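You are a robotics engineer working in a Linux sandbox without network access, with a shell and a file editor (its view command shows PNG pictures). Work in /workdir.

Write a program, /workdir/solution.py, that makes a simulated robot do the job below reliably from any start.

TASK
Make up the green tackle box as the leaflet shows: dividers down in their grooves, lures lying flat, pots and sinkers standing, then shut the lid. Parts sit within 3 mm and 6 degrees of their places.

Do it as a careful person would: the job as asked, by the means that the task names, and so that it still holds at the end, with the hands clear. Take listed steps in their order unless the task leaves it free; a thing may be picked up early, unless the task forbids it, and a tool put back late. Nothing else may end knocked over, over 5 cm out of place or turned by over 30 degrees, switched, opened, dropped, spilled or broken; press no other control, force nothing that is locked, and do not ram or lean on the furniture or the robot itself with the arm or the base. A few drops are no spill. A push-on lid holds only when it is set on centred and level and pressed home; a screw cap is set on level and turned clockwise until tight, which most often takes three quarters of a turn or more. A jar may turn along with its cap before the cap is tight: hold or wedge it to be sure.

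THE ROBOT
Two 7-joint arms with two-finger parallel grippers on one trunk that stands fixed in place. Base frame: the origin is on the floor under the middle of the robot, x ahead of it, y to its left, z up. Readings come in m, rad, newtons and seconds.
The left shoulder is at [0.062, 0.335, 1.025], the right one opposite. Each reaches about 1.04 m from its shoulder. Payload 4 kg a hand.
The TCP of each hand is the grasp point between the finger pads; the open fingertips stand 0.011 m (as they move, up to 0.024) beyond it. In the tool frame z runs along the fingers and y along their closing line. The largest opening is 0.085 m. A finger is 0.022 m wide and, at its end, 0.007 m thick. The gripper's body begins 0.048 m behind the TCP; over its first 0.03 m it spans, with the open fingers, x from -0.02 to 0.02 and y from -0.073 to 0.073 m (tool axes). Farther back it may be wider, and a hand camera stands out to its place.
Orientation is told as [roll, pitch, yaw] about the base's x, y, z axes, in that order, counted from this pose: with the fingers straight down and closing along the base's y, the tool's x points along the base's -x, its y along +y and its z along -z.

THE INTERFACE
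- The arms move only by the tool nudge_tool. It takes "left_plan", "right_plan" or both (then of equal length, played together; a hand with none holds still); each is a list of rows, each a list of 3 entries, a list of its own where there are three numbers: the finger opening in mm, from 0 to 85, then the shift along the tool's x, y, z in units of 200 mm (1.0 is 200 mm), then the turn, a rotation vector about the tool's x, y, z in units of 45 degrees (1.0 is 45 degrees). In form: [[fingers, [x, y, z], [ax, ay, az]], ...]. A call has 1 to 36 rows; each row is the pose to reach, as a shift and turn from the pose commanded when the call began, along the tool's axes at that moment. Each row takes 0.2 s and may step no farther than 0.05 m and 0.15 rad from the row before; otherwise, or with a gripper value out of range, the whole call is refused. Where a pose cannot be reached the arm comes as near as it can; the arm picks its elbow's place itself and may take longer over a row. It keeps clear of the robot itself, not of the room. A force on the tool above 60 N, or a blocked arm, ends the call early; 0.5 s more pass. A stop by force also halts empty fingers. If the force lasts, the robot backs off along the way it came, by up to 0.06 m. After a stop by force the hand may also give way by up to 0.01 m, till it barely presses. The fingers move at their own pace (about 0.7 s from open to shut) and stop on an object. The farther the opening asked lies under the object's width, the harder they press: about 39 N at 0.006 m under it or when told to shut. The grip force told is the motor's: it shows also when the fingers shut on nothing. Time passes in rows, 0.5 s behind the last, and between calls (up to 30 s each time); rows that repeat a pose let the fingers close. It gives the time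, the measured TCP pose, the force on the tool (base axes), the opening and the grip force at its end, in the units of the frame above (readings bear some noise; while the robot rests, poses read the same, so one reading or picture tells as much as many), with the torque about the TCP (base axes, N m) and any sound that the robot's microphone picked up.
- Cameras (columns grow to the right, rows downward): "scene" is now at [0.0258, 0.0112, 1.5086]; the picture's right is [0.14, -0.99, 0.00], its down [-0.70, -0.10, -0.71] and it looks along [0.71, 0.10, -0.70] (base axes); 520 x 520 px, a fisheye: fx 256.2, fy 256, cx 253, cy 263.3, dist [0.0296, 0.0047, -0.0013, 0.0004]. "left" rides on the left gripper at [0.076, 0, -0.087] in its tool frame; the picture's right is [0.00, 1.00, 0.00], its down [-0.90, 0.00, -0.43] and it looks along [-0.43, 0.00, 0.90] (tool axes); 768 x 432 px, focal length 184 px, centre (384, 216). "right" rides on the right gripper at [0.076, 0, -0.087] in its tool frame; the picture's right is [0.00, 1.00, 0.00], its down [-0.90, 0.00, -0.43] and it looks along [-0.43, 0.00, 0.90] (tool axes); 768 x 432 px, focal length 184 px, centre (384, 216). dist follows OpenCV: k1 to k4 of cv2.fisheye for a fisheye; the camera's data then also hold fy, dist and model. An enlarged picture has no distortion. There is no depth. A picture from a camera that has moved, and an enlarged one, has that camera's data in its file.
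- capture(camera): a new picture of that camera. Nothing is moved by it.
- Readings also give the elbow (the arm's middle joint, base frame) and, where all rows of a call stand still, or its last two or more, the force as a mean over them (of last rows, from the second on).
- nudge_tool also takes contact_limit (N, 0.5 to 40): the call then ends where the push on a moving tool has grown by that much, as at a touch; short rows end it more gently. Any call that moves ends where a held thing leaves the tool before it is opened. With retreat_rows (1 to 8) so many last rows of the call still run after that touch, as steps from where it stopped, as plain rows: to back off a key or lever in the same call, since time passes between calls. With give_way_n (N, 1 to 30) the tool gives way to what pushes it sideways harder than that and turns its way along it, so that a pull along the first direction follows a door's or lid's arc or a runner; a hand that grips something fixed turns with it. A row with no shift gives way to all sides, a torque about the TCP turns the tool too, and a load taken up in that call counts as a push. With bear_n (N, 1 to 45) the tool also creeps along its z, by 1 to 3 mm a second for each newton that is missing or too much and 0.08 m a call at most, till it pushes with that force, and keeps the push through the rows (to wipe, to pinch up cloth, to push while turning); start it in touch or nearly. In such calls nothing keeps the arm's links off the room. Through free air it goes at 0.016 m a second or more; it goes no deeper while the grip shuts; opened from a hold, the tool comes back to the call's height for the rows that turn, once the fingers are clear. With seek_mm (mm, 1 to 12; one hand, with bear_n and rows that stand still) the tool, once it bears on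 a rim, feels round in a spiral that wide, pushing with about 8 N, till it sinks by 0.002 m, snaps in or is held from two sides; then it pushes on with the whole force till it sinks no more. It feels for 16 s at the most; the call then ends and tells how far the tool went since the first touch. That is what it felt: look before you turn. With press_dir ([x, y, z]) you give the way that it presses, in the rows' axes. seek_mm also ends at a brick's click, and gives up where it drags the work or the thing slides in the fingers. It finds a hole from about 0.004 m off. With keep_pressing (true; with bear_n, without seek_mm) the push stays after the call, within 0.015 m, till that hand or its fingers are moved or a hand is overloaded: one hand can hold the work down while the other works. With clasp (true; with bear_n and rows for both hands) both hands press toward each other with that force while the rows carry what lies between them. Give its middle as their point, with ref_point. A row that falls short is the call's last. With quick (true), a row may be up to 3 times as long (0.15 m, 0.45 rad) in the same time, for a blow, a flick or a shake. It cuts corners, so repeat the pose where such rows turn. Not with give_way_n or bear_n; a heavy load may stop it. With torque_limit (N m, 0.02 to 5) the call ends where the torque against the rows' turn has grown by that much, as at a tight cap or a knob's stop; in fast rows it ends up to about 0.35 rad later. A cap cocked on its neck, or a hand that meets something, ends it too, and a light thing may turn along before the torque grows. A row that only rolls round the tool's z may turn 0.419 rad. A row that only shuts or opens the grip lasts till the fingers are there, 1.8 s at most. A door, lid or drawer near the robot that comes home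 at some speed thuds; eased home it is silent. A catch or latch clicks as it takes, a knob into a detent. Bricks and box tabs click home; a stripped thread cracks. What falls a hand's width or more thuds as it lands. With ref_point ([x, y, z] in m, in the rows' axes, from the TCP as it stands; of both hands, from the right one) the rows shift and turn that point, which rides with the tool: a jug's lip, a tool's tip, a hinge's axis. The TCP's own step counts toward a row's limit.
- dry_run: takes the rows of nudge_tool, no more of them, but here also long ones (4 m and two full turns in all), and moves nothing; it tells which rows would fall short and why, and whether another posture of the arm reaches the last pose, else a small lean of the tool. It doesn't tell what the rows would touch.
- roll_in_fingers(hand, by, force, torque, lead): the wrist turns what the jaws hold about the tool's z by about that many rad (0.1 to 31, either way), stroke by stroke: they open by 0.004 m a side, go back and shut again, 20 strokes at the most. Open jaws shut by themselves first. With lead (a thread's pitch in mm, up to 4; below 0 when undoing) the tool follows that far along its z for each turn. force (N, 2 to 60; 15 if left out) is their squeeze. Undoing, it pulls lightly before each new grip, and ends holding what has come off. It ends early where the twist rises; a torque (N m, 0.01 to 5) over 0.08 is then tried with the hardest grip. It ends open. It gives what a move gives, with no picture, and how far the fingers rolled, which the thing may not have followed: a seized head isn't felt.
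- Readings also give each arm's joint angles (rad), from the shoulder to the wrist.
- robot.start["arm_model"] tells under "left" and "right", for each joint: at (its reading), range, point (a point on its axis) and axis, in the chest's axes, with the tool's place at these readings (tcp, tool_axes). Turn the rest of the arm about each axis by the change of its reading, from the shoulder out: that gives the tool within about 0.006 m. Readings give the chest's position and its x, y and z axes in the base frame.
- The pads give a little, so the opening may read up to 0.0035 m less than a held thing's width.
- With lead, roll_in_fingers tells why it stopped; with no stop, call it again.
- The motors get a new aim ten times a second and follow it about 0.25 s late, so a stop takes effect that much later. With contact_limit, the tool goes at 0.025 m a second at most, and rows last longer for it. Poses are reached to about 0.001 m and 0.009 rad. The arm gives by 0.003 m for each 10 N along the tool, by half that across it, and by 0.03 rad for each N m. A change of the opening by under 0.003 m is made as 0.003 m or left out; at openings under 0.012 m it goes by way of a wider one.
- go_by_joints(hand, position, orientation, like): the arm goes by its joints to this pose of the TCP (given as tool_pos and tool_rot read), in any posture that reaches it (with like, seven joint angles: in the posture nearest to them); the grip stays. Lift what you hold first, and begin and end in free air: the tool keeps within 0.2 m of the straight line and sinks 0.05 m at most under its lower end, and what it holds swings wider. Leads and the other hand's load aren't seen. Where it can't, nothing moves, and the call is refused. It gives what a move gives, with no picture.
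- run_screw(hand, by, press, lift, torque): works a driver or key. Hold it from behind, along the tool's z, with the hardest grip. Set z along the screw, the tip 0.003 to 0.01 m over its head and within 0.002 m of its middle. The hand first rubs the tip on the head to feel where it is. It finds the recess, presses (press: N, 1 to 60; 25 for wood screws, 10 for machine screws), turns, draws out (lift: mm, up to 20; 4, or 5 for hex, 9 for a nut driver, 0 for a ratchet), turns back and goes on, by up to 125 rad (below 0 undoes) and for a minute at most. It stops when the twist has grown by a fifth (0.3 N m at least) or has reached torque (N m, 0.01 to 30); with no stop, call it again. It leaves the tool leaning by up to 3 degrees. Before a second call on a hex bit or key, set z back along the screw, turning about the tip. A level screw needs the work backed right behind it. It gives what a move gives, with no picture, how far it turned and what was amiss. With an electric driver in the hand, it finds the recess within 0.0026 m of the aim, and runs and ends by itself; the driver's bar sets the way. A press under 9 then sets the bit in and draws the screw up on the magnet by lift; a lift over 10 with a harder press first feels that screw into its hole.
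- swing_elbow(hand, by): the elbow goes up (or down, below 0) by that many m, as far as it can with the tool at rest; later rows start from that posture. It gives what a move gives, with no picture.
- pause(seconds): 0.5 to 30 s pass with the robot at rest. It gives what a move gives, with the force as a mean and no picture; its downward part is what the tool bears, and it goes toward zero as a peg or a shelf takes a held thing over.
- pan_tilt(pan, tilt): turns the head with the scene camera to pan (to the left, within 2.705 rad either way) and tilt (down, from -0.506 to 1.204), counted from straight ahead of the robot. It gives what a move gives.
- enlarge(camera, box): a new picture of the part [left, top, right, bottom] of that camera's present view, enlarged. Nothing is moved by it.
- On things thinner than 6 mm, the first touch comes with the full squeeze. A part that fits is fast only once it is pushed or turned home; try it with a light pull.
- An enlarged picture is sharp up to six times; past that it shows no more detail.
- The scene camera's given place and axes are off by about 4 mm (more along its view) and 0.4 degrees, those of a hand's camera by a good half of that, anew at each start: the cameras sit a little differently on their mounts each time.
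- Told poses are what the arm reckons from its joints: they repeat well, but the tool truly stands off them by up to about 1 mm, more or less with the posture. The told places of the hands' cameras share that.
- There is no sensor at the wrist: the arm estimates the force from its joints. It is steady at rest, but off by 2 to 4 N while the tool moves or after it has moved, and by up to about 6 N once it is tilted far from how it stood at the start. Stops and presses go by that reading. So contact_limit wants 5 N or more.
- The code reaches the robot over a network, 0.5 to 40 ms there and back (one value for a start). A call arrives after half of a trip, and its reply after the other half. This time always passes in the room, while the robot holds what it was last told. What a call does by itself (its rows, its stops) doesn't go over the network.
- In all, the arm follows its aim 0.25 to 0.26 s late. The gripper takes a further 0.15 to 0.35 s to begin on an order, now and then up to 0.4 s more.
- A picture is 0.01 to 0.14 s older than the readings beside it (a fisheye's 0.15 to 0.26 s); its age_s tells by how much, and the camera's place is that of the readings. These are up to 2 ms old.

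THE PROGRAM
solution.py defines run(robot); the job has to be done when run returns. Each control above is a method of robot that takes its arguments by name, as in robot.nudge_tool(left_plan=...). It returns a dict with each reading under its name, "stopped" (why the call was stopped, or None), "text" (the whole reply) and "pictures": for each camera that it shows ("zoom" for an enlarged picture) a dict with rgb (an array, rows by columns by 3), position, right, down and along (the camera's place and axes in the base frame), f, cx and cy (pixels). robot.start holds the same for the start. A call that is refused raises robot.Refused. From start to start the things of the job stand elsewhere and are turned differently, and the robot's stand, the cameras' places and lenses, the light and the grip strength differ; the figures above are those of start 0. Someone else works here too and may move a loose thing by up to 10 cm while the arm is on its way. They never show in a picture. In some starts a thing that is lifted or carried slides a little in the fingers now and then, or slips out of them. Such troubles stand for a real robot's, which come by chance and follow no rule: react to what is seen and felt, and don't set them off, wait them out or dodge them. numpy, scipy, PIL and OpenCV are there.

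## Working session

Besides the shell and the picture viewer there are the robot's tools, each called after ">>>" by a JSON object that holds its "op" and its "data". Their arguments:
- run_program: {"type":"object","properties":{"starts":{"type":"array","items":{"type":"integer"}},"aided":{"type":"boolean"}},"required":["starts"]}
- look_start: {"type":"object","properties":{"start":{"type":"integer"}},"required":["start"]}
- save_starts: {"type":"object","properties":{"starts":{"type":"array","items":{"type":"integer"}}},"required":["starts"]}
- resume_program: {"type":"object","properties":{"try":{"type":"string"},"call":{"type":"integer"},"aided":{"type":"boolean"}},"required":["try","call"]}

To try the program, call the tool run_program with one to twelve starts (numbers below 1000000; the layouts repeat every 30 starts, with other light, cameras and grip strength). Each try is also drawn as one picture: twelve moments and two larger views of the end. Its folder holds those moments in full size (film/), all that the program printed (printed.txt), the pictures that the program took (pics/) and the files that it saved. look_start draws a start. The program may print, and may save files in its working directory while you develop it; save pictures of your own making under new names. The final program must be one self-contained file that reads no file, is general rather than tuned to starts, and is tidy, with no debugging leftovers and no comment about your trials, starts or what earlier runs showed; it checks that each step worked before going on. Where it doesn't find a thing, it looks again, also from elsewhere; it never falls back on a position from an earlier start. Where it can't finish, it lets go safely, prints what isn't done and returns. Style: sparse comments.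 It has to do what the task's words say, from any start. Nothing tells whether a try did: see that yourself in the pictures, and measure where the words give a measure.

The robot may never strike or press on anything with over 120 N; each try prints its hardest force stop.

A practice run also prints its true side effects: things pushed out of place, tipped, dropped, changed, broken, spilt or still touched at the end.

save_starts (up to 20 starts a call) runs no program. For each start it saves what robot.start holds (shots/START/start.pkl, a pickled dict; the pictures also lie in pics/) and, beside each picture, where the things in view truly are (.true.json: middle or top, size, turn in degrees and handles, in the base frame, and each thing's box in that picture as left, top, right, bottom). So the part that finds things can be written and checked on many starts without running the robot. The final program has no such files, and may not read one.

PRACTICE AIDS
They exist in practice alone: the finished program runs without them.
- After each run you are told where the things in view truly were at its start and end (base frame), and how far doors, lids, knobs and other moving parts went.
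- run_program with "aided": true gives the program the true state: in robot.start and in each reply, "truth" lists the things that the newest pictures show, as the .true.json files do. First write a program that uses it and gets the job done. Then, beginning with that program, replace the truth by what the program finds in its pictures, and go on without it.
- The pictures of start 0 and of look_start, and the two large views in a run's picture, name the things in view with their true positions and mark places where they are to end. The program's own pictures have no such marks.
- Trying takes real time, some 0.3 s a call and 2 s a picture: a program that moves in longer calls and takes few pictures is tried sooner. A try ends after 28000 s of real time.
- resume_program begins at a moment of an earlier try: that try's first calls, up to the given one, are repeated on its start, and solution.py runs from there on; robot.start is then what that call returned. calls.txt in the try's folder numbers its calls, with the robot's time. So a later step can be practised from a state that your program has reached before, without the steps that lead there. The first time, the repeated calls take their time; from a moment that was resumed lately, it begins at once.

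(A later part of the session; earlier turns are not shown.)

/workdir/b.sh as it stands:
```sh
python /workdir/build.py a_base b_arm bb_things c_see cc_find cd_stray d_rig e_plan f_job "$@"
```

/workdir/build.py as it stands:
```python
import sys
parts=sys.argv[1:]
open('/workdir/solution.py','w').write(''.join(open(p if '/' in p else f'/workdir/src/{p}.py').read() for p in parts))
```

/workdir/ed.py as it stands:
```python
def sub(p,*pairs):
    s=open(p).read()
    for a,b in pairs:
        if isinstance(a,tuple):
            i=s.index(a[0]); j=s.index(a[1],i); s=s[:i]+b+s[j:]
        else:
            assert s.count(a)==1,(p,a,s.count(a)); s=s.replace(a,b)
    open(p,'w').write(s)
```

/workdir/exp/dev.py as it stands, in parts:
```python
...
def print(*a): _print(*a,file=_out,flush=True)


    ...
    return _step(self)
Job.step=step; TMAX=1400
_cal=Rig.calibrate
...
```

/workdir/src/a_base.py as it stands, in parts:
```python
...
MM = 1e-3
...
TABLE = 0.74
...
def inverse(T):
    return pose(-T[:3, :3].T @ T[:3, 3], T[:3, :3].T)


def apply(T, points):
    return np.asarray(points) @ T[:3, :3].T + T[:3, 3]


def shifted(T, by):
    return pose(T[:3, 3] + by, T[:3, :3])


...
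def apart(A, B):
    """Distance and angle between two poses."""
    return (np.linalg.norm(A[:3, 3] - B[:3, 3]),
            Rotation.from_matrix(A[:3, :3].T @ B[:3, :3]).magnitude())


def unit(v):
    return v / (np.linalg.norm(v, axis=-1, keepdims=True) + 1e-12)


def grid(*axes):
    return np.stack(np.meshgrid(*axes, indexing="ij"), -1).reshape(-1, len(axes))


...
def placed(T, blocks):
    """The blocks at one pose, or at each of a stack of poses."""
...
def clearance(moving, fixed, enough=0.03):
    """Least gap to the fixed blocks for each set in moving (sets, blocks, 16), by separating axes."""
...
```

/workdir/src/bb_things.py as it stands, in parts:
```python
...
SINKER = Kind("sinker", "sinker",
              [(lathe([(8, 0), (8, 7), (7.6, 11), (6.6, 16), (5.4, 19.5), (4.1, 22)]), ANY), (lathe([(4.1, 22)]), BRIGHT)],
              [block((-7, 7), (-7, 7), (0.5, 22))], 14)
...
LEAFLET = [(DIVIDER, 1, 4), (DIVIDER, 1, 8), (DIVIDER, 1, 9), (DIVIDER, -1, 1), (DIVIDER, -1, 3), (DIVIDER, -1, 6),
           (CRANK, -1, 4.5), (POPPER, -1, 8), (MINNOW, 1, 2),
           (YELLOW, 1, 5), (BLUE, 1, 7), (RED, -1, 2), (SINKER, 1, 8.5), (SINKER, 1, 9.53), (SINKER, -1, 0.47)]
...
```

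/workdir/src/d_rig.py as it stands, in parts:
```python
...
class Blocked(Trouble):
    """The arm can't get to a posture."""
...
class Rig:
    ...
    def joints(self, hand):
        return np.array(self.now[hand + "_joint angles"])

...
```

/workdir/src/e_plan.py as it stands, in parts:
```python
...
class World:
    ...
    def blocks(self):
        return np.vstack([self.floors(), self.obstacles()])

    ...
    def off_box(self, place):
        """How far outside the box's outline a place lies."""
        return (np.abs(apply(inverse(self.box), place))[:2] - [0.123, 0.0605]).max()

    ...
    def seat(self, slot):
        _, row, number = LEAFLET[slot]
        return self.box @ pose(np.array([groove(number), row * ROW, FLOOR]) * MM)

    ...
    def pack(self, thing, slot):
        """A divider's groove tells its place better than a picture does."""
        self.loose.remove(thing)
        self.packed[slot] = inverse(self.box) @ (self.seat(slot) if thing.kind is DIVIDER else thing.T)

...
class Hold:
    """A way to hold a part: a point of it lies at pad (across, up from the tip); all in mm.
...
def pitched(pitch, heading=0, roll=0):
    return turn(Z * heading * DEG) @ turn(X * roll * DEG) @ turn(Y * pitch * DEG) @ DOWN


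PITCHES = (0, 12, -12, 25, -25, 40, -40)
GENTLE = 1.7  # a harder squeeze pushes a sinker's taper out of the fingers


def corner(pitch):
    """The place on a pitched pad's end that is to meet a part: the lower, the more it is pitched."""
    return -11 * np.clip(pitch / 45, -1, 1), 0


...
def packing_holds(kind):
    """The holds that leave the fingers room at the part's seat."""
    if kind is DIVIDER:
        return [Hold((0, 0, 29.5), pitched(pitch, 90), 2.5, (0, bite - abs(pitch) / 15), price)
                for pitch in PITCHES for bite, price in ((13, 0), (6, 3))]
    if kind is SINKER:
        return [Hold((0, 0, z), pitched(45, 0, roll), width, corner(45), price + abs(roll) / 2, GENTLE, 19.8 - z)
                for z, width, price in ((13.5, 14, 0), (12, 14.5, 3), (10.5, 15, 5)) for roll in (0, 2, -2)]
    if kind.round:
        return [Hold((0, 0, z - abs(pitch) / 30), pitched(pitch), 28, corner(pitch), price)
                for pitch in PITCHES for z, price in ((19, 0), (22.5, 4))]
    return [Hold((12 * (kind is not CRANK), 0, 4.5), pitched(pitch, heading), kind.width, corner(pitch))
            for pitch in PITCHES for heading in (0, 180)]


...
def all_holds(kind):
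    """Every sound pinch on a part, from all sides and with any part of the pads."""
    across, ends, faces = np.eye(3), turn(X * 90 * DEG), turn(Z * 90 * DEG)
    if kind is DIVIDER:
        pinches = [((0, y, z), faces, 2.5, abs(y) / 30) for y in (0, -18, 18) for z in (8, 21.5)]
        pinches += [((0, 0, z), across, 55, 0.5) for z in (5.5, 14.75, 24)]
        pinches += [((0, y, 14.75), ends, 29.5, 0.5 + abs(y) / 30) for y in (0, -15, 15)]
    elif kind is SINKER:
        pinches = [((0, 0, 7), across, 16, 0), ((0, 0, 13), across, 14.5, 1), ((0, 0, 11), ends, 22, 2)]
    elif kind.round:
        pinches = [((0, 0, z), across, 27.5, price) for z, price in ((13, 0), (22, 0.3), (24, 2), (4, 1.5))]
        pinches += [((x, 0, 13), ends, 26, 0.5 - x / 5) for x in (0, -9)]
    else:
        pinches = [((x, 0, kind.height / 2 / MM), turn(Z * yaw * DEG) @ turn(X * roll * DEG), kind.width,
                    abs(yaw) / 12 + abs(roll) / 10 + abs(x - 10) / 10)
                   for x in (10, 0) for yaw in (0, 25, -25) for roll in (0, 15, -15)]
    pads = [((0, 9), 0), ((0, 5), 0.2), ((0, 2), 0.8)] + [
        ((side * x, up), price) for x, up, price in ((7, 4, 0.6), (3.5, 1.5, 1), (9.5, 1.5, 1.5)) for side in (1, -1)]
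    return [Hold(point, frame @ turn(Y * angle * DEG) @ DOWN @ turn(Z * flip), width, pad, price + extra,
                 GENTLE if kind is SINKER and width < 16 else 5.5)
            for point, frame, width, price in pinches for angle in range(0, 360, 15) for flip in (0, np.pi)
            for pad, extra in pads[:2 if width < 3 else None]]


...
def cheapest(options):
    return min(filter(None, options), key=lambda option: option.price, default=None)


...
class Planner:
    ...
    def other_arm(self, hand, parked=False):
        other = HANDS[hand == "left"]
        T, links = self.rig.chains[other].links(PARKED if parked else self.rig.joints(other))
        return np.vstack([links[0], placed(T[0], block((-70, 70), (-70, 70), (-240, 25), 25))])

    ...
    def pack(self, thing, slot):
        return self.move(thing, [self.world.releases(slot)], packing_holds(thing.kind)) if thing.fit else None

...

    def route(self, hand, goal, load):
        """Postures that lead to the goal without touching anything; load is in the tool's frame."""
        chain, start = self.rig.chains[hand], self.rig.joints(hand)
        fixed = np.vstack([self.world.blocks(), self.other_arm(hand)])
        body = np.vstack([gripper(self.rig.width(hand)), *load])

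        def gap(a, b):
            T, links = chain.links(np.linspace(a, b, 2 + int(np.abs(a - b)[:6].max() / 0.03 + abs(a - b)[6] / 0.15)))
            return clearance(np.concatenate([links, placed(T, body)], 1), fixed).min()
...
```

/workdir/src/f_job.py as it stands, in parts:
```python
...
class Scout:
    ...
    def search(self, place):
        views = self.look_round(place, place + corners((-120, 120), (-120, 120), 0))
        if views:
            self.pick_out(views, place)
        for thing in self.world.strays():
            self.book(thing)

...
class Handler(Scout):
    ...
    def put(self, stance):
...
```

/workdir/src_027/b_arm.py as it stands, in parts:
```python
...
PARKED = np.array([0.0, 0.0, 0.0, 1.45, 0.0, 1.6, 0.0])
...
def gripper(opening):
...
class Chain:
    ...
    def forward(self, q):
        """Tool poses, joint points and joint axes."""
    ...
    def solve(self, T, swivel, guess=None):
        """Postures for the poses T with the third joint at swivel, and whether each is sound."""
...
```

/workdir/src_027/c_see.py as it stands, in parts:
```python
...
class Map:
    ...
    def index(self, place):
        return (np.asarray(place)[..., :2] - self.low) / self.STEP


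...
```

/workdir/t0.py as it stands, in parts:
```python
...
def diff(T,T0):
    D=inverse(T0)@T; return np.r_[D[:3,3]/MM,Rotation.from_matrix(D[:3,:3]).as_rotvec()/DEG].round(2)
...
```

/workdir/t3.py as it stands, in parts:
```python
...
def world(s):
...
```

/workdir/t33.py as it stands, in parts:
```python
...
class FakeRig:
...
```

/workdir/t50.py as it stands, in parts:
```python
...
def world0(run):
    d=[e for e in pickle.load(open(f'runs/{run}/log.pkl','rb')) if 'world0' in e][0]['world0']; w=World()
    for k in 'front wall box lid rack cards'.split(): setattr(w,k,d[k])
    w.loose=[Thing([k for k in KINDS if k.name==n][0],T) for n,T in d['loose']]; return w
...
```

>>> {"op": "run_program", "data": {"starts": [123,124,128], "aided": true}}

```text
start 123: the program ran to its end; ended at 130 s after 102 calls; force stops 0; side effects: none; picture: runs/041_start123/film.png
truly, at the start (base frame, m): green tackle box middle [0.482, -0.056, 0.757], turned -129.0 degrees; box divider middle [0.465, 0.375, 0.761], turned -83.0 degrees; box divider middle [0.469, 0.341, 0.761], turned -83.0 degrees; box divider middle [0.474, 0.308, 0.761], turned -83.0 degrees; box divider middle [0.478, 0.274, 0.761], turned -83.0 degrees; box divider middle [0.482, 0.24, 0.761], turned -83.0 degrees; box divider middle [0.487, 0.207, 0.761], turned -83.0 degrees; green minnow lure middle [0.577, 0.25, 0.748], turned -151.0 degrees; white popper lure middle [0.379, 0.167, 0.748], turned -179.0 degrees; orange crank lure middle [0.388, 0.404, 0.748], turned 93.0 degrees; yellow shot pot middle [0.662, -0.032, 0.753], turned -57.0 degrees; blue swivel pot middle [0.531, -0.29, 0.753], turned 88.0 degrees; red bead pot middle [0.433, -0.307, 0.753], turned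 -26.0 degrees; bell sinker middle [0.437, -0.248, 0.753], turned -145.0 degrees; bell sinker middle [0.645, 0.016, 0.753], turned 54.0 degrees; bell sinker middle [0.634, -0.251, 0.753], turned -33.0 degrees
truly, at the end (base frame, m): green tackle box middle [0.482, -0.056, 0.757], turned -129.0 degrees; box divider middle [0.465, 0.375, 0.761], turned -83.0 degrees; box divider middle [0.469, 0.341, 0.761], turned -83.0 degrees; box divider middle [0.474, 0.308, 0.761], turned -83.0 degrees; box divider middle [0.478, 0.274, 0.761], turned -83.0 degrees; box divider middle [0.482, 0.24, 0.761], turned -83.0 degrees; box divider middle [0.487, 0.207, 0.761], turned -83.0 degrees; green minnow lure middle [0.577, 0.25, 0.748], turned -151.0 degrees; white popper lure middle [0.379, 0.167, 0.748], turned -179.0 degrees; orange crank lure middle [0.388, 0.404, 0.748], turned 93.0 degrees; blue swivel pot middle [0.531, -0.29, 0.753], turned 88.0 degrees; red bead pot middle [0.433, -0.307, 0.753], turned -26.0 degrees; bell sinker middle [0.495, -0.257, 0.753], turned -141.0 degrees; bell sinker middle [0.529, 0.038, 0.752], turned -52.0 degrees; bell sinker middle [0.634, -0.251, 0.753], turned -33.0 degrees; divider holder middle [0.476, 0.291, 0.747], turned -83.0 degrees

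start 124: the program ran to its end; ended at 524 s after 429 calls; force stops 0; side effects: none; picture: runs/041_start124/film.png
truly, at the start (base frame, m): green tackle box middle [0.381, 0.008, 0.757], turned -71.0 degrees; box divider middle [0.372, 0.383, 0.761], turned -90.0 degrees; box divider middle [0.372, 0.349, 0.761], turned -90.0 degrees; box divider middle [0.372, 0.315, 0.761], turned -90.0 degrees; box divider middle [0.372, 0.281, 0.761], turned -90.0 degrees; box divider middle [0.372, 0.247, 0.761], turned -90.0 degrees; box divider middle [0.372, 0.213, 0.761], turned -90.0 degrees; green minnow lure middle [0.435, 0.231, 0.748], turned 102.0 degrees; white popper lure middle [0.295, 0.34, 0.748], turned 53.0 degrees; orange crank lure middle [0.525, 0.023, 0.748], turned 113.0 degrees; yellow shot pot middle [0.358, -0.381, 0.753], turned -92.0 degrees; blue swivel pot middle [0.542, 0.151, 0.753], turned -153.0 degrees; red bead pot middle [0.634, -0.101, 0.753], turned -64.0 degrees; bell sinker middle [0.54, -0.168, 0.753], turned 93.0 degrees; bell sinker middle [0.44, -0.379, 0.753], turned 111.0 degrees; bell sinker middle [0.473, -0.299, 0.753], turned 154.0 degrees
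truly, at the end (base frame, m): green tackle box middle [0.381, 0.008, 0.757], turned -71.0 degrees; box divider middle [0.372, 0.383, 0.761], turned -90.0 degrees; box divider middle [0.372, 0.349, 0.761], turned -90.0 degrees; box divider middle [0.372, 0.315, 0.761], turned -90.0 degrees; box divider middle [0.372, 0.281, 0.761], turned -90.0 degrees; box divider middle [0.372, 0.247, 0.761], turned -90.0 degrees; box divider middle [0.372, 0.213, 0.761], turned -90.0 degrees; green minnow lure middle [0.435, 0.231, 0.748], turned 102.0 degrees; white popper lure middle [0.295, 0.34, 0.748], turned 53.0 degrees; orange crank lure middle [0.525, 0.023, 0.748], turned 113.0 degrees; yellow shot pot middle [0.358, -0.381, 0.753], turned -92.0 degrees; blue swivel pot middle [0.542, 0.151, 0.753], turned -153.0 degrees; red bead pot middle [0.634, -0.101, 0.753], turned -64.0 degrees; bell sinker middle [0.324, 0.086, 0.757], turned 132.0 degrees; bell sinker middle [0.358, -0.011, 0.751], turned -28.0 degrees; bell sinker middle [0.389, -0.099, 0.751], turned 101.0 degrees

start 128: the program ran to its end; ended at 584 s after 553 calls; force stops 0; side effects: none; picture: runs/041_start128/film.png
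truly, at the start (base frame, m): green tackle box middle [0.48, 0.077, 0.757], turned 5.0 degrees; box divider middle [0.425, 0.478, 0.761], turned -97.0 degrees; box divider middle [0.421, 0.444, 0.761], turned -97.0 degrees; box divider middle [0.417, 0.41, 0.761], turned -97.0 degrees; box divider middle [0.413, 0.377, 0.761], turned -97.0 degrees; box divider middle [0.408, 0.343, 0.761], turned -97.0 degrees; box divider middle [0.404, 0.309, 0.761], turned -97.0 degrees; green minnow lure middle [0.55, 0.243, 0.748], turned 43.0 degrees; white popper lure middle [0.632, 0.293, 0.748], turned 107.0 degrees; orange crank lure middle [0.607, 0.407, 0.748], turned -71.0 degrees; yellow shot pot middle [0.464, -0.343, 0.753], turned 29.0 degrees; blue swivel pot middle [0.466, -0.094, 0.753], turned 102.0 degrees; red bead pot middle [0.698, -0.028, 0.753], turned -116.0 degrees; bell sinker middle [0.451, -0.288, 0.753], turned -51.0 degrees; bell sinker middle [0.352, -0.15, 0.753], turned -22.0 degrees; bell sinker middle [0.518, -0.243, 0.753], turned 117.0 degrees
truly, at the end (base frame, m): green tackle box middle [0.48, 0.077, 0.757], turned 5.0 degrees; box divider middle [0.425, 0.478, 0.761], turned -97.0 degrees; box divider middle [0.421, 0.444, 0.761], turned -97.0 degrees; box divider middle [0.417, 0.41, 0.761], turned -97.0 degrees; box divider middle [0.413, 0.377, 0.761], turned -97.0 degrees; box divider middle [0.408, 0.343, 0.761], turned -97.0 degrees; box divider middle [0.404, 0.309, 0.761], turned -97.0 degrees; green minnow lure middle [0.55, 0.243, 0.748], turned 43.0 degrees; white popper lure middle [0.632, 0.293, 0.748], turned 107.0 degrees; orange crank lure middle [0.607, 0.407, 0.748], turned -71.0 degrees; yellow shot pot middle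 [0.464, -0.343, 0.753], turned 29.0 degrees; blue swivel pot middle [0.466, -0.094, 0.753], turned 102.0 degrees; red bead pot middle [0.698, -0.028, 0.753], turned -116.0 degrees; bell sinker middle [0.545, 0.053, 0.757], turned -53.0 degrees; bell sinker middle [0.498, 0.056, 0.751], turned -59.0 degrees; bell sinker middle [0.51, -0.173, 0.747], turned -124.0 degrees
```

```bash
cd /workdir; for s in 123 124 128; do echo == $s; grep -E "RESULT|Error|Stuck" runs/041_start$s/log.txt | sed -E 's/; the commanded.*//; s/RESULT //' | sort | tr '\n' '|'; echo; done; tail -22 runs/041_start123/log.txt | cut -c1-140
```

```text
== 123
trouble stopped in row 3 (right hand): the held thing left the tool|trouble stopped in row 3 (right hand): the held thing left the tool|
== 124
13.5 1.7 4 lean45 [ 1. -0.] t 0|4 5.5 1.5 lean30 [0. 0.] t 0|4 5.5 1.5 lean30 [0. 0.] t 0|4 5.5 4 lean30 [0. 0.] t 0|4 5.5 4 lean30 [0. 0.] t 0|6.5 2.5 1.5 lean30 [ -0. -24.] t 101|6.5 2.5 1.5 lean30 [-2. 44.] t 101|6.5 5.5 1.5 lean30 [-1.  0.] t 0|6.5 5.5 1.5 lean30 [0. 0.] t 0|6.5 5.5 4 lean30 [-0. -1.] t 0|6.5 5.5 4 lean30 [0. 0.] t 0|trouble stopped in row 3 (right hand): the held thing left the tool|
== 128
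13.5 1.7 4 lean45 [ 1. -0.] t 0|13.5 1.7 4 lean45 [0. 0.] t 0|4 5.5 1.5 lean30 [0. 0.] t 0|4 5.5 1.5 lean30 [0. 0.] t 0|4 5.5 4 lean30 [-1.  0.] t 0|4 5.5 4 lean30 [0. 0.] t 0|4 5.5 4 lean30 [0. 0.] t 0|6.5 2.5 1.5 lean30 [-0. -1.] t 0|6.5 2.5 1.5 lean30 [0. 0.] t 0|6.5 5.5 1.5 lean30 [ 1. -0.] t 0|6.5 5.5 1.5 lean30 [0. 0.] t 0|6.5 5.5 4 lean30 [0. 0.] t 0|6.5 5.5 4 lean30 [0. 0.] t 0|trouble stopped (right hand): the held thing left the tool|trouble stopped (right hand): the held thing left the tool|trouble stopped in row 3 (right hand): the held thing left the tool|trouble stopped in row 3 (right hand): the held thing left the tool|trouble the sinker isn't where it was|
      see q0.71 [ 0.4 -1. ] t0
      see q0.62 [ 0.2 -0.9] t0
      pinch 10.9->16.0 18N [-0.  1.  1.]
   [41 54s] stopped in row 3 (right hand): the held thing left the tool
RESULT trouble stopped in row 3 (right hand): the held thing left the tool; the commanded pose is now the measured one
[42 55s] survey
      stock True missing [] lid 125 whi0.93 ora0.89 gre0.87 red0.85 yel0.59 blu0.81 sin0.88 sin0.60 sin0.38
[49 59s] take sinker@[0.642 0.017 0.751] left p0.4 w16.4 o33.4 lean12
      see q0.79 [-0.2  0.1] t0
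      see q0.70 [-0.1  0.5] t0
      pinch 10.9->16.4 19N [-0.  1.  1.]
[63 86s] put left p0.4 w16.4 o20.4 lean12
      see q0.67 [-0.5  0.4] t0
[79 104s] take sinker@[0.511 0.028 0.754] box[-84. -30.  15.] right p1.1 w16.4 o23.4 lean30
      see q0.76 [-0.1 -0. ] t0
      see q0.62 [-0.2 -0.1] t0
      pinch 10.9->16.4 18N [-2.  1.  0.]
   [92 121s] stopped in row 3 (right hand): the held thing left the tool
RESULT trouble stopped in row 3 (right hand): the held thing left the tool; the commanded pose is now the measured one
[93 122s] survey
      stock True missing [] lid 125 whi0.93 ora0.89 gre0.87 red0.85 yel0.58 blu0.82 sin0.88 sin0.41 sin0.40
END divid -227,-256,z21,t0 | divid -203,-232,z21,t0 | divid -181,-207,z21,t0 | divid -157,-182,z21,t0 | divid -133,-158,z21,t0 | divid -111,
```

```bash
cd /workdir; for s in 124 128; do echo == $s; grep -E "take|pinch|left the tool$|RESULT|put" runs/041_start$s/log.txt | sed -E 's/; the commanded.*//; s/@\[[^]]*\]//; s/^ +//; s/ box\[[^]]*\]//; s/ p-?[0-9.]+ / /' | tr '\n' ' ' | sed -E 's/(\[[0-9]+ [0-9]+s\] take)/\n\1/g' | cut -c1-200; done; grep -n -A3 "^12[0-9] " runs/041_start128/calls.txt | head -0
```

```text
== 124

[22 24s] take sinker right w16.4 o33.4 lean0 pinch 10.9->16.4 25N [ 1. -0.  1.] [32 44s] put right w16.4 o20.4 lean0 
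[43 56s] take sinker left w16.4 o23.4 lean30 pinch 10.9->16.4 24N [-0. -1. -0.] RESULT 4 5.5 4 lean30 [0. 0.] t 0 
[72 86s] take sinker left w16.3 o23.3 lean30 pinch 10.8->16.4 24N [-1. -1. -1.] RESULT 6.5 5.5 4 lean30 [-0. -1.] t 0 
[101 112s] take sinker left w16.4 o23.4 lean30 pinch 10.9->16.4 26N [ 0.  1. -0.] RESULT 4 5.5 1.5 lean30 [0. 0.] t 0 
[124 133s] take sinker left w16.3 o23.3 lean30 pinch 10.8->16.4 26N [ 1. -2.  1.] RESULT 6.5 5.5 1.5 lean30 [-1.  0.] t 0 
[151 171s] take sinker left w16.3 o23.3 lean30 pinch 13.8->16.0 18N [-2. -2. -1.] RESULT 6.5 2.5 1.5 lean30 [ -0. -24.] t 101 
[175 208s] take sinker right w16.4 o33.4 lean0 pinch 10.9->16.0 26N [ 1. -0.  1.] [189 226s] put right w16.4 o20.4 lean0 
[204 241s] take sinker left w14 o21 lean45 pinch 12.3->14.4 18N [ 2. -3.  3.] RESULT 13.5 1.7 4 lean45 [ 1. -0.] t 0 
[237 283s] take sinker left w16.4 o23.4 lean30 pinch 10.9->16.0 26N [-0. -0. -0.] RESULT 4 5.5 4 lean30 [0. 0.] t 0 
[269 325s] take sinker left w16.3 o23.3 lean30 pinch 10.8->16.0 26N [-0. -2.  4.] RESULT 6.5 5.5 4 lean30 [0. 0.] t 0 
[293 346s] take sinker left w16.4 o23.4 lean30 pinch 10.9->16.0 26N [ 2. -3.  1.] RESULT 4 5.5 1.5 lean30 [0. 0.] t 0 
[321 384s] take sinker left w16.3 o23.3 lean30 pinch 10.8->16.0 26N [-2. -2. -1.] RESULT 6.5 5.5 1.5 lean30 [0. 0.] t 0 
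[352 425s] take sinker left w16.3 o23.3 lean30 pinch 13.8->16.0 19N [ 1. -2.  2.] RESULT 6.5 2.5 1.5 lean30 [-2. 44.] t 101 
[378 462s] take sinker right w16.4 o33.4 lean0 pinch 10.9->16.4 24N [2. 0. 0.] [389 478s] put right w16.4 o20.4 lean0 
[405 494s] take sinker right w14 o21 lean45 pinch 12.3->13.6 20N [ 2. -0. -0.] [419 515s] stopped in row 3 (right hand): the held thing left the tool RESULT trouble stopped in row 3 (right hand): the 
== 128

[22 24s] take sinker right w16.4 o33.4 lean0 pinch 10.9->16.3 17N [ 0. -0. -1.] [37 52s] put right w16.4 o20.4 lean0 [38 56s] stopped (right hand): the held thing left the tool RESULT trouble stopped 
[46 60s] take sinker left w16.4 o33.4 lean0 pinch 10.9->16.3 17N [1. 0. 0.] [59 81s] put left w16.4 o20.4 lean0 
[74 96s] take sinker right w16.4 o23.4 lean30 pinch 10.9->16.0 17N [ 0. -2.  1.] RESULT 4 5.5 4 lean30 [-1.  0.] t 0 
[106 130s] take sinker right w16.3 o23.3 lean30 pinch 10.8->16.0 18N [-1. -2.  0.] RESULT 6.5 5.5 4 lean30 [0. 0.] t 0 
[128 150s] take sinker right w16.4 o23.4 lean30 pinch 10.9->16.0 16N [ 0. -2. -0.] RESULT 4 5.5 1.5 lean30 [0. 0.] t 0 
[152 172s] take sinker right w16.3 o23.3 lean30 pinch 10.8->16.0 17N [ 1. -2. -1.] RESULT 6.5 5.5 1.5 lean30 [0. 0.] t 0 
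[183 198s] take sinker right w16.3 o23.3 lean30 pinch 13.8->16.0 17N [ 0. -1. -1.] RESULT 6.5 2.5 1.5 lean30 [0. 0.] t 0 
[210 222s] take sinker right w14 o21 lean45 pinch 12.3->14.1 18N [-0. -1. -2.] RESULT 13.5 1.7 4 lean45 [ 1. -0.] t 0 
[234 245s] take sinker right w16.4 o23.4 lean30 pinch 10.9->16.0 17N [ 0. -1.  1.] RESULT 4 5.5 4 lean30 [0. 0.] t 0 
[261 270s] take sinker right w16.3 o23.3 lean30 pinch 10.8->16.0 18N [-2. -1.  0.] RESULT 6.5 5.5 4 lean30 [0. 0.] t 0 
[287 293s] take sinker right w16.4 o23.4 lean30 pinch 10.9->16.0 17N [ 2. -0. -2.] [302 307s] stopped in row 3 (right hand): the held thing left the tool RESULT trouble stopped in row 3 (right hand): 
[310 311s] take sinker right w16.4 o33.4 lean0 pinch 10.9->16.3 17N [ 1. -1. -2.] [325 334s] put right w16.4 o20.4 lean0 [326 335s] stopped (right hand): the held thing left the tool RESULT trouble st
[334 339s] take sinker left w16.4 o33.4 lean0 pinch 10.9->16.3 18N [1. 0. 0.] [350 362s] put left w16.4 o20.4 lean0 
[365 379s] take sinker left w16.3 o23.3 lean30 pinch 10.8->16.3 17N [ 1.  0. -1.] RESULT 6.5 5.5 1.5 lean30 [ 1. -0.] t 0 
[393 406s] take sinker right w16.3 o23.3 lean30 pinch 13.8->16.0 18N [-2. -0. -1.] RESULT 6.5 2.5 1.5 lean30 [-0. -1.] t 0 
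[425 440s] take sinker right w14 o21 lean45 pinch 12.3->14.1 18N [-0. -0.  1.] RESULT 13.5 1.7 4 lean45 [0. 0.] t 0 
[454 467s] take sinker right w16.4 o23.4 lean30 pinch 10.9->16.0 17N [-1.  1.  1.] RESULT 4 5.5 4 lean30 [0. 0.] t 0 
[484 494s] take sinker right w16.3 o23.3 lean45 
[488 509s] take sinker right w16.4 o23.4 lean30 pinch 10.9->16.0 17N [ 0. -2. -0.] RESULT 4 5.5 1.5 lean30 [0. 0.] t 0 
[516 544s] take sinker right w16.3 o23.3 lean30 pinch 10.8->16.0 18N [-0.  0.  0.] [529 556s] stopped in row 3 (right hand): the held thing left the tool RESULT trouble stopped in row 3 (right hand): 
[537 560s] take sinker right w16.4 o33.4 lean0 RESULT trouble the sinker isn't where it was 
```

```bash
cd /workdir; cat > /tmp/e.py <<'EOF'
from ed import sub
sub('src/e_plan.py',("""        return [Hold((0, 0, z), pitched(45, 0, roll), width, corner(45), price + abs(roll) / 2, GENTLE, 19.8 - z)
                for z, width, price in ((13.5, 14, 0), (12, 14.5, 3), (10.5, 15, 5)) for roll in (0, 2, -2)]""",
"""        return [Hold((0, 0, z), pitched(45, 0, roll), 16.3, corner(45), price + abs(roll) / 2, drop=19.8 - z)
                for z, price in ((5, 0), (7, 2)) for roll in (0, 2, -2)]"""),
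("GENTLE = 1.7  # a harder squeeze pushes a sinker's taper out of the fingers\n",""),
("""                 GENTLE if kind is SINKER and width < 16 else 5.5)""","""                 1.7 if kind is SINKER and width < 16 else 5.5)  # a hard squeeze pushes a taper out of the fingers"""))
EOF
python /tmp/e.py; sed -n 518,526p runs/038_start120/calls.txt; ls runs/038_start120/film; python - <<'EOF'
import cv2,glob
f=sorted(glob.glob('/workdir/runs/038_start120/film/*'))
im=cv2.imread('/workdir/runs/038_start120/film.png'); print(im.shape); cv2.imwrite('/workdir/v.png',im[600:])
EOF
```

```text
518 736.2 s nudge_tool
519 737.0 s nudge_tool
520 737.7 s nudge_tool
521 739.3 s nudge_tool
522 740.6 s nudge_tool
523 741.7 s nudge_tool
524 743.5 s go_by_joints
525 744.2 s nudge_tool
526 747.2 s go_by_joints
00_0s.png
01_37s.png
02_78s.png
03_122s.png
04_184s.png
05_263s.png
06_327s.png
07_463s.png
08_635s.png
09_783s.png
10_921s.png
11_985s.png
(1000, 1280, 3)
```

View /workdir/v.png

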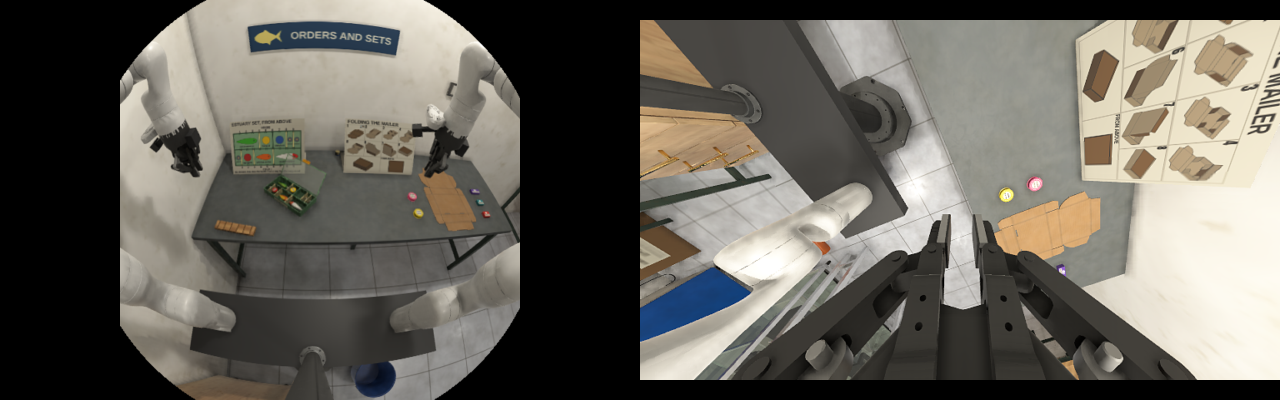

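```bash
cd /workdir; cat > a.py <<'EOF'
import re,glob
for f in sorted(glob.glob('runs/0[23]*/log.txt')):
    L=open(f).read().split('\n')
    for i,l in enumerate(L):
        if l.startswith('   [') and 'left the tool' in l and 'left the tool' not in L[i-1]:
            tk=[x for x in L[:i] if re.match(r'\[\d+ \d+s\] take ',x)]
            if not tk: continue
            tk=tk[-1]; name=re.search(r'take (.*?)@',tk); 
            if not name: continue
            name=name.group(1); put=any('] put' in x for x in L[L.index(tk):i])
            nx=[x for x in L[i:] if re.search(r'\] (take|confirm|clear|fetch) '+name,x)]
            print(f.split('/')[1],name.split()[-1],re.search(r'@(\[.*?\])',tk).group(1),'put' if put else 'lift','row' if 'in row' in l else 'swing','thud'*('thud' in l),'->',re.sub(r' (left|right).*','',nx[0].split('@')[1]) if nx else None)
EOF
python a.py | sed -E 's/ +/ /g'
```

```text
025_start14 divider [0.397 0.379 0.761] lift row -> None
025_start2 divider [0.468 0.113 0.761] put row -> None
025_start24 divider [0.401 0.292 0.761] lift row -> None
026_start12 divider [0.508 0.286 0.761] lift row -> [0.497 0.25 0.761]
026_start12 sinker [ 0.657 -0.319 0.751] lift row -> [ 0.512 -0.136 0.751]
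026_start12 pot [ 0.502 -0.242 0.753] lift row -> None
026_start16 sinker [ 0.391 -0.235 0.751] lift row -> None
026_start22 sinker [ 0.51 -0.394 0.751] lift row -> [ 0.451 -0.074 0.751]
026_start22 sinker [ 0.451 -0.074 0.751] lift row -> None
026_start3 sinker [ 0.635 -0.255 0.751] lift row -> [ 0.634 -0.243 0.751]
027_start0 divider [0.454 0.296 0.761] put swing -> [0.555 0.267 0.755]
027_start1 divider [ 0.622 -0.007 0.76 ] lift row -> [ 0.622 -0.005 0.76 ] box[95. 30. 20.]
027_start1 popper [0.559 0.014 0.752] lift row -> [0.568 0.024 0.752] box[ 66. -24. 12.]
027_start14 pot [0.681 0.084 0.753] put swing thud -> None
030_start10 sinker [ 0.552 -0.115 0.751] lift row -> [ 0.57 -0.111 0.751]
030_start10 sinker [ 0.57 -0.111 0.751] lift row -> [ 0.575 -0.109 0.751]
030_start10 sinker [ 0.575 -0.109 0.751] lift row -> [ 0.583 -0.107 0.751]
030_start10 sinker [ 0.583 -0.107 0.751] lift row -> [ 0.59 -0.104 0.751]
030_start10 sinker [ 0.59 -0.104 0.751] lift row -> [ 0.603 -0.098 0.751]
030_start10 sinker [ 0.603 -0.098 0.751] lift row -> [ 0.615 -0.093 0.751]
030_start10 sinker [ 0.615 -0.093 0.751] lift row -> [ 0.62 -0.091 0.751]
030_start10 sinker [ 0.62 -0.091 0.751] lift row -> [ 0.639 -0.074 0.751]
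030_start10 sinker [ 0.639 -0.074 0.751] lift row -> [ 0.641 -0.07 0.751]
030_start10 sinker [ 0.641 -0.07 0.751] lift row -> None
030_start21 pot [ 0.531 -0.472 0.753] lift row -> [ 0.533 -0.472 0.753]
030_start21 pot [ 0.54 -0.132 0.753] put swing thud -> [ 0.534 -0.091 0.754] tilt90
030_start24 popper [0.517 0.279 0.748] lift row -> [0.494 0.261 0.748]
030_start27 divider [0.467 0.36 0.761] lift row -> [0.467 0.36 0.761]
038_start120 popper [0.588 0.498 0.748] lift row -> [0.614 0.455 0.748]
038_start120 pot [ 0.699 -0.198 0.753] put swing thud -> [ 0.981 -0.138 0.753]
038_start122 sinker [ 0.764 -0.325 0.751] lift row -> [ 0.75 -0.295 0.747] tilt101
038_start122 sinker [ 0.537 -0.193 0.751] lift row -> [ 0.565 -0.178 0.751]
038_start122 sinker [ 0.583 -0.182 0.751] put swing -> [0.483 0.055 0.751] box[-101. 86. 11.]
038_start123 divider [0.484 0.208 0.761] put swing -> [ 0.532 -0.041 0.758] box[-44. 30. 18.] tilt86
038_start123 divider [ 0.546 -0.037 0.76 ] put swing -> [0.483 0.241 0.761]
038_start123 pot [ 0.434 -0.307 0.753] put swing -> [ 0.436 -0.296 0.753]
038_start124 sinker [ 0.44 -0.379 0.751] lift row -> [ 0.453 -0.352 0.747] tilt101
```

```bash
cd /workdir; sed -n '/^\[171 /,/^\[2[2-9][0-9] /p' runs/038_start122/log.txt | grep -v "book" | cut -c1-150 | head -24; sed -n '/^\[590 /,/^\[713 /p' runs/038_start122/log.txt | grep -v "book" | cut -c1-150
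```

```text
[171 222s] take divider@[0.468 0.148 0.761] right p1.8 w2.5 o19.5 lean40
      see q0.90 [-0.8 -0.1] t0
      see q0.80 [-0.8  0.1] t0
[184 240s] put right p1.1 w2.5 o9.0 lean40
   [197 260s] stopped in row 2 (right hand): touch
Looking again: something is in the divider's way
[200 262s] survey
      stock True missing ['divider'] lid 125 whi0.69 ora0.87 gre0.85 red0.84 yel0.82 blu0.85 sin0.86 sin0.82 sin0.81
[207 266s] set_down
[207 266s] put right p0.4 w2.5 o11.5 lean40
   [214 280s] stopped in row 3 (right hand): touch
      see q0.88 [-0.5  0. ] t0
[218 284s] inspect
[228 311s] take divider@[ 0.501 -0.32   0.755] right p-0.5 w2.5 o19.5 lean0
[590 846s] put left p3.3 w14 o18 lean45
   [591 846s] stopped (left hand): the held thing left the tool
Looking again: stopped (left hand): the held thing left the tool; the commanded pose is now the measured one
[592 847s] survey
      stock True missing [] lid 125 sin0.52 sin0.40
[599 851s] inspect
[608 874s] confirm sinker@[0.483 0.055 0.751] box[-101.   86.   11.]
      locate sinker -
[619 903s] survey
      stock True missing [] lid 125 sin0.52 sin0.38
[627 915s] inspect
[636 937s] confirm sinker@[ 0.886 -0.247  0.747] tilt101
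      locate sinker -
[646 960s] survey
      stock True missing [] lid 125 sin0.52 sin0.36
[653 965s] inspect
[661 987s] confirm sinker@[0.893 0.439 0.747] tilt101
      locate sinker -
[671 1007s] survey
      stock True missing [] lid 125 sin0.52 sin0.27
[678 1015s] inspect
[686 1036s] confirm sinker@[ 0.936 -0.239  0.747] tilt101
      locate sinker -
[697 1060s] survey
      stock True missing ['sinker'] lid 125 sin0.52
[704 1065s] inspect
      locate sinker -
[713 1087s] search [ 0.569 -0.19   0.75 ]
```

```bash
cd /workdir; grep -B2 -A1 pause runs/040_start125/calls.txt | head -12; cat > /tmp/e.py <<'EOF'
from ed import sub
s=open('src/e_plan.py').read()
i=s.index('    def route(self, hand, goal, load):')
s=s[:i]+'''    def low_ways(self, hand, start, goal):
        """Paths of postures along which a load would do least harm if it fell: low, not over the box or the table's edge."""
        chain, shares, found = self.rig.chains[hand], np.array([0, 0.15, 0.5, 0.85, 1]), []
        line = start + np.outer(shares, goal - start)
        T = chain.forward(line)[0]
        a, b = T[[0, -1], :3, 3]
        for aside, rise in grid(np.arange(-0.24, 0.25, 0.06), (0, 0.025, 0.055)):
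            bend = aside * unit(np.cross(b - a + MM, Z)) + rise * Z
            T[:, :3, 3] = places = a + np.outer(shares, b - a) + np.outer([0, 0.7, 1, 0.7, 0], bend)
            q, sound = chain.solve(T, line[:, 2], line)
            track = np.linspace(places[:-1], places[1:], 4)
            risk = 1 + 20 * rise + np.mean([[2 * (self.world.off_box(place) < 0.01) + 3 * (place[0] < self.world.front + 0.08)
                                             for place in row] for row in track], axis=0)
            if sound.all() and np.abs(q - line).max() < 1.2:
                found.append((risk @ np.linalg.norm(np.diff(places, axis=0), axis=1), [start, *q[1:-1], goal]))
        return [path for _, path in sorted(found, key=lambda f: f[0])]

    def route(self, hand, goal, load):
        """Postures that lead to the goal without touching anything. A load, in the tool's frame, goes in short, gentle legs."""
        chain, start = self.rig.chains[hand], self.rig.joints(hand)
        fixed = np.vstack([self.world.blocks(), self.other_arm(hand)])
        body = np.vstack([gripper(self.rig.width(hand)), *load])

        def gap(a, b):
            T, links = chain.links(np.linspace(a, b, 2 + int(np.abs(a - b)[:6].max() / 0.03 + abs(a - b)[6] / 0.15)))
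            return clearance(np.concatenate([links, placed(T, body)], 1), fixed).min()

        def detours(q):
            T = chain.forward(q)[0][0]
            backed, sound = chain.solve(shifted(T, -0.09 * T[:3, 2])[None], q[2], q[None])
            return [q, *backed[sound], *(q + np.outer([0.15, 0.35], [0, -1, 0, 0, 0, 0, 0])),
                    np.concatenate([q[:1] - 0.5 * q[2], PARKED[1:6], q[6:]])]

        def legs(path):
            return [(a, b) for a, b in itertools.pairwise(path) if a is not b]

        def stops(a, b):
            return np.linspace(a, b, 2 + bool(load) * int(apart(*chain.forward([a, b])[0])[0] / 0.09))[1:]

        paths = self.low_ways(hand, start, goal) if load else []
        paths += sorted(([start, a, b, goal] for a in detours(start) for b in detours(goal)),
                        key=lambda path: sum(np.abs(b - a).max() + 0.5 for a, b in legs(path)))
        paths += [[start, via, goal] for via in goal + np.random.default_rng(0).normal(0, 0.25, (80, 7)) * (np.arange(7) < 4)]
        first, last, best = gap(start, start), gap(goal, goal), (-np.inf, None)
        for path in map(legs, paths):
            gaps = np.array([gap(a, b) for a, b in path])
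            room = np.array([min(first if a is start else 1, max(last, MM) if b is goal else 1) for a, b in path])
            if (gaps >= np.minimum(room - MM, 4 * MM)).all():
                best = max(best, ((gaps - np.minimum(room, 0.025) + 3 * MM).min(), path), key=lambda f: f[0])
            if best[0] >= 0:
                break
        if best[1] is None:
            raise Blocked("no free way for the arm")
        return [q for leg in best[1] for q in stops(*leg)]
'''
open('src/e_plan.py','w').write(s)
EOF
python /tmp/e.py; grep -n "def apart" -A6 src/a_base.py; cat > a.py <<'EOF'
from t50 import *
for run in ['038_start120','038_start121','038_start122','038_start123','038_start124']:
    w=world0(run); rig=FakeRig(); P=Planner(rig,w); out=[]
    for slot in range(15):
        m=cheapest(P.pack(t,slot) for t in w.loose if t.kind is LEAFLET[slot][0])
        if not m: out.append('-'); continue
        h=m.pick.hand; rig.q[h]=m.pick.q; w.loose.remove(m.thing); rig.width=lambda h:m.pick.hold.width
        load=[placed(inverse(m.pick.hold.tool),m.thing.kind.body)]; t=time.time()
        def top(r): 
            q=np.vstack([np.linspace(a,b,8) for a,b in itertools.pairwise([m.pick.q,*r])]); T=rig.chains[h].forward(q)[0]@inverse(m.pick.hold.tool); return round((T[:,2,3].max()-TABLE)*100)
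        r=P.route(h,m.put.q,load); t=time.time()-t
        lw=P.low_ways; P.low_ways=lambda *a:[]; r0=P.route(h,m.put.q,load); P.low_ways=lw
        out.append(f'{top(r0)}>{top(r)}/{len(r)}'+(f'({t:.0f}s)' if t>1.5 else '')); rig.q[h]=PARKED; w.packed[slot]=inverse(w.box)@w.seat(slot)
    print(run,*out)
EOF
python a.py
```

```text
37 48.5 s go_by_joints
38 49.6 s go_by_joints
39 55.1 s pause
40 57.7 s nudge_tool
--
68 81.5 s go_by_joints
69 82.6 s go_by_joints
70 88.2 s pause
71 90.5 s nudge_tool
--
93 119.5 s go_by_joints
94 120.6 s go_by_joints
59:def apart(A, B):
60-    """Distance and angle between two poses."""
61-    return (np.linalg.norm(A[:3, 3] - B[:3, 3]),
62-            Rotation.from_matrix(A[:3, :3].T @ B[:3, :3]).magnitude())
63-
64-
65-def unit(v):
038_start120 8>8/6 8>8/6 8>8/6 8>8/6 8>8/6 8>8/4 7>7/6 7>7/6 7>7/4 35>7/8 33>8/8 18>7/8 18>9/4 9>9/4 21>9/6
038_start121 8>8/4 8>8/6 8>8/6 8>8/4 8>8/6 8>8/6 7>7/8 17>7/8 7>7/4 34>8/6 18>7/6 - 31>9/4 18>9/4 9>9/8
038_start122 39>8/8 39>39/10 33>33/9 18>8/8 39>8/8 40>40/10 32>32/9 - 41>41/11 7>7/4 7>7/4 7>7/6 9>9/6 9>9/6 15>9/6
038_start123 8>8/6 8>8/6 8>8/6 8>8/6 8>8/6 8>8/6 7>7/6 7>7/6 7>7/6 32>8/4 39>39/9 21>7/6 18>18/5(2s) 13>9/8 -
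038_start124 17>10/4 39>8/6 39>8/6 8>8/6 16>8/4 39>10/6 - - 16>7/4 7>7/6 39>39/10 39>7/8 24>9/4 15>9/4 21>9/6
```

```bash
cd /workdir; cat > /tmp/e.py <<'EOF'
from ed import sub
sub('src/e_plan.py',(('    def low_ways(self','    def route(self'),'''    def low_ways(self, hand, start, goal):
        """Paths of postures, first those on which a load would do least harm if it fell: low, clear of box and edge."""
        chain, world, random = self.rig.chains[hand], self.world, np.random.default_rng(0)
        shares = np.array([0, 0.2, 0.5, 0.8, 1])[:, None]
        bends = random.normal(size=(400, 2, 3)) * [0.13, 0.13, 0.07] * np.linspace(0, 1, 400)[:, None, None] ** 0.5
        bends[..., 2] = np.abs(bends[..., 2])
        bends = np.array([(0, 0), (1, 0), (0.75, 0.75), (0, 1), (0, 0)]) @ bends
        line = np.tile(start + shares * (goal - start), (len(bends), 1))
        T = chain.forward(line)[0]
        places = T[0, :3, 3] + shares * (T[-1] - T[0])[:3, 3] + bends
        T[:, :3, 3] = places.reshape(-1, 3)
        q, sound = chain.solve(T, line[:, 2], line)
        sound &= np.abs(q - line).max(1) < 1.2
        track = np.linspace(places[:, :-1], places[:, 1:], 4)
        risk = 1 + 20 * bends[:, 1:, 2] + np.mean(2 * (world.off_box(track) < 0.01) + 3 * (track[..., 0] < world.front + 0.08), 0)
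        order = np.argsort((risk * np.linalg.norm(np.diff(places, axis=1), axis=2)).sum(1))
        return [[start, *q[5 * k + 1:5 * k + 4], goal] for k in order if sound[5 * k:5 * k + 5].all()]

'''),
("return (np.abs(apply(inverse(self.box), place))[:2] - [0.123, 0.0605]).max()","return (np.abs(apply(inverse(self.box), place))[..., :2] - [0.123, 0.0605]).max(-1)"),
(('        first, last, best = gap(start','        if best[1] is None'),'''        first, last, best = gap(start, start), gap(goal, goal), (-np.inf, None)
        for path in map(legs, paths):
            spare = np.inf
            for a, b in path[::-1]:
                have, room = gap(a, b), min(first if a is start else 1, max(last, MM) if b is goal else 1)
                spare = min(spare, have - min(room, 0.025) + 3 * MM) if have >= min(room - MM, 4 * MM) else -np.inf
                if spare <= best[0]:
                    break
            else:
                best = spare, path
            if best[0] >= 0:
                break
'''))
EOF
python /tmp/e.py; grep -n "def apply" -A4 src/a_base.py; python a.py
```

```text
38:def apply(T, points):
39-    return np.asarray(points) @ T[:3, :3].T + T[:3, 3]
40-
41-
42-def shifted(T, by):
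038_start120 8>8/6 8>9/7 8>9/7 8>8/4 8>8/4 8>8/4 7>9/6 7>7/6 7>7/4 35>9/7 33>9/7 18>10/8 18>9/4 9>9/4 21>10/5
038_start121 8>9/6 8>10/6 8>10/8 8>8/4 8>9/6 8>9/7 7>8/7 17>9/6 7>8/4 34>11/5 18>7/6 - 31>9/4 18>9/4 9>10/6
038_start122 39>10/7 39>21/9 33>21/9 18>9/8 39>18/8 40>21/9 32>17/9 - 41>11/8 7>8/4 7>8/5 7>7/6 9>10/7 9>10/8 15>10/6
038_start123 8>8/4 8>9/6 8>8/7 8>8/4 8>8/6 8>8/6 7>7/6 7>8/4 7>8/5 32>10/5 39>10/6 21>8/6 18>12/9 13>10/6 -
038_start124 17>8/4 39>8/6 39>8/6 8>8/4 16>8/4 39>8/7 - - 16>11/5 7>7/6 39>19/7 39>10/8 24>10/4 15>10/4 21>9/8
```

```bash
cd /workdir; sed -i 's/TMAX=1400/TMAX=2000/' exp/dev.py; sh b.sh exp/dev.py; cat > sum.sh <<'EOF'
# one-line digest per try: sum.sh RUNPREFIX
for d in runs/$1_start*; do echo "== ${d#runs/} $(grep -E 'withdraw$' $d/log.txt | tail -1 | cut -d' ' -f2) $(grep -E '^(Stopped|The tackle|Traceback|[A-Za-z]*Error)' $d/log.txt | cut -c1-110)"
awk '/\] take /{match($0,/take [a-z ]*/); t=substr($0,RSTART+5,RLENGTH-5); n=split(t,a," "); t=a[n]} /^Looking again/{s=$0; sub(/Looking again: /,"",s); sub(/; the comm.*/,"",s); if (s~/left the tool/) s=(s~/in row/?"slip":"SWINGSLIP") " " t; printf "%s; ", s} /leant|pressed|rammed/{printf "LEAN%s; ", $1}' $d/log.txt | cut -c1-600; echo
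grep ^END $d/log.txt | python -c "
import sys,re
for l in sys.stdin:
    P=l[4:].strip().split(' | '); bad=[]
    for p in P:
        n,v=p.split(); v=v.split(','); x,y,z,t=float(v[0]),float(v[1]),float(v[2][1:]),float(v[3][1:]); yw=float(v[4][1:]) if len(v)>4 else 0
        if (x*x+y*y)**.5>2.3 or t>5 or abs(yw)>4 or (n=='divid' and z>20): bad.append(p)
    print('   seen',len(P),'off:',bad)"; done
EOF
```

```text
(no output)
```

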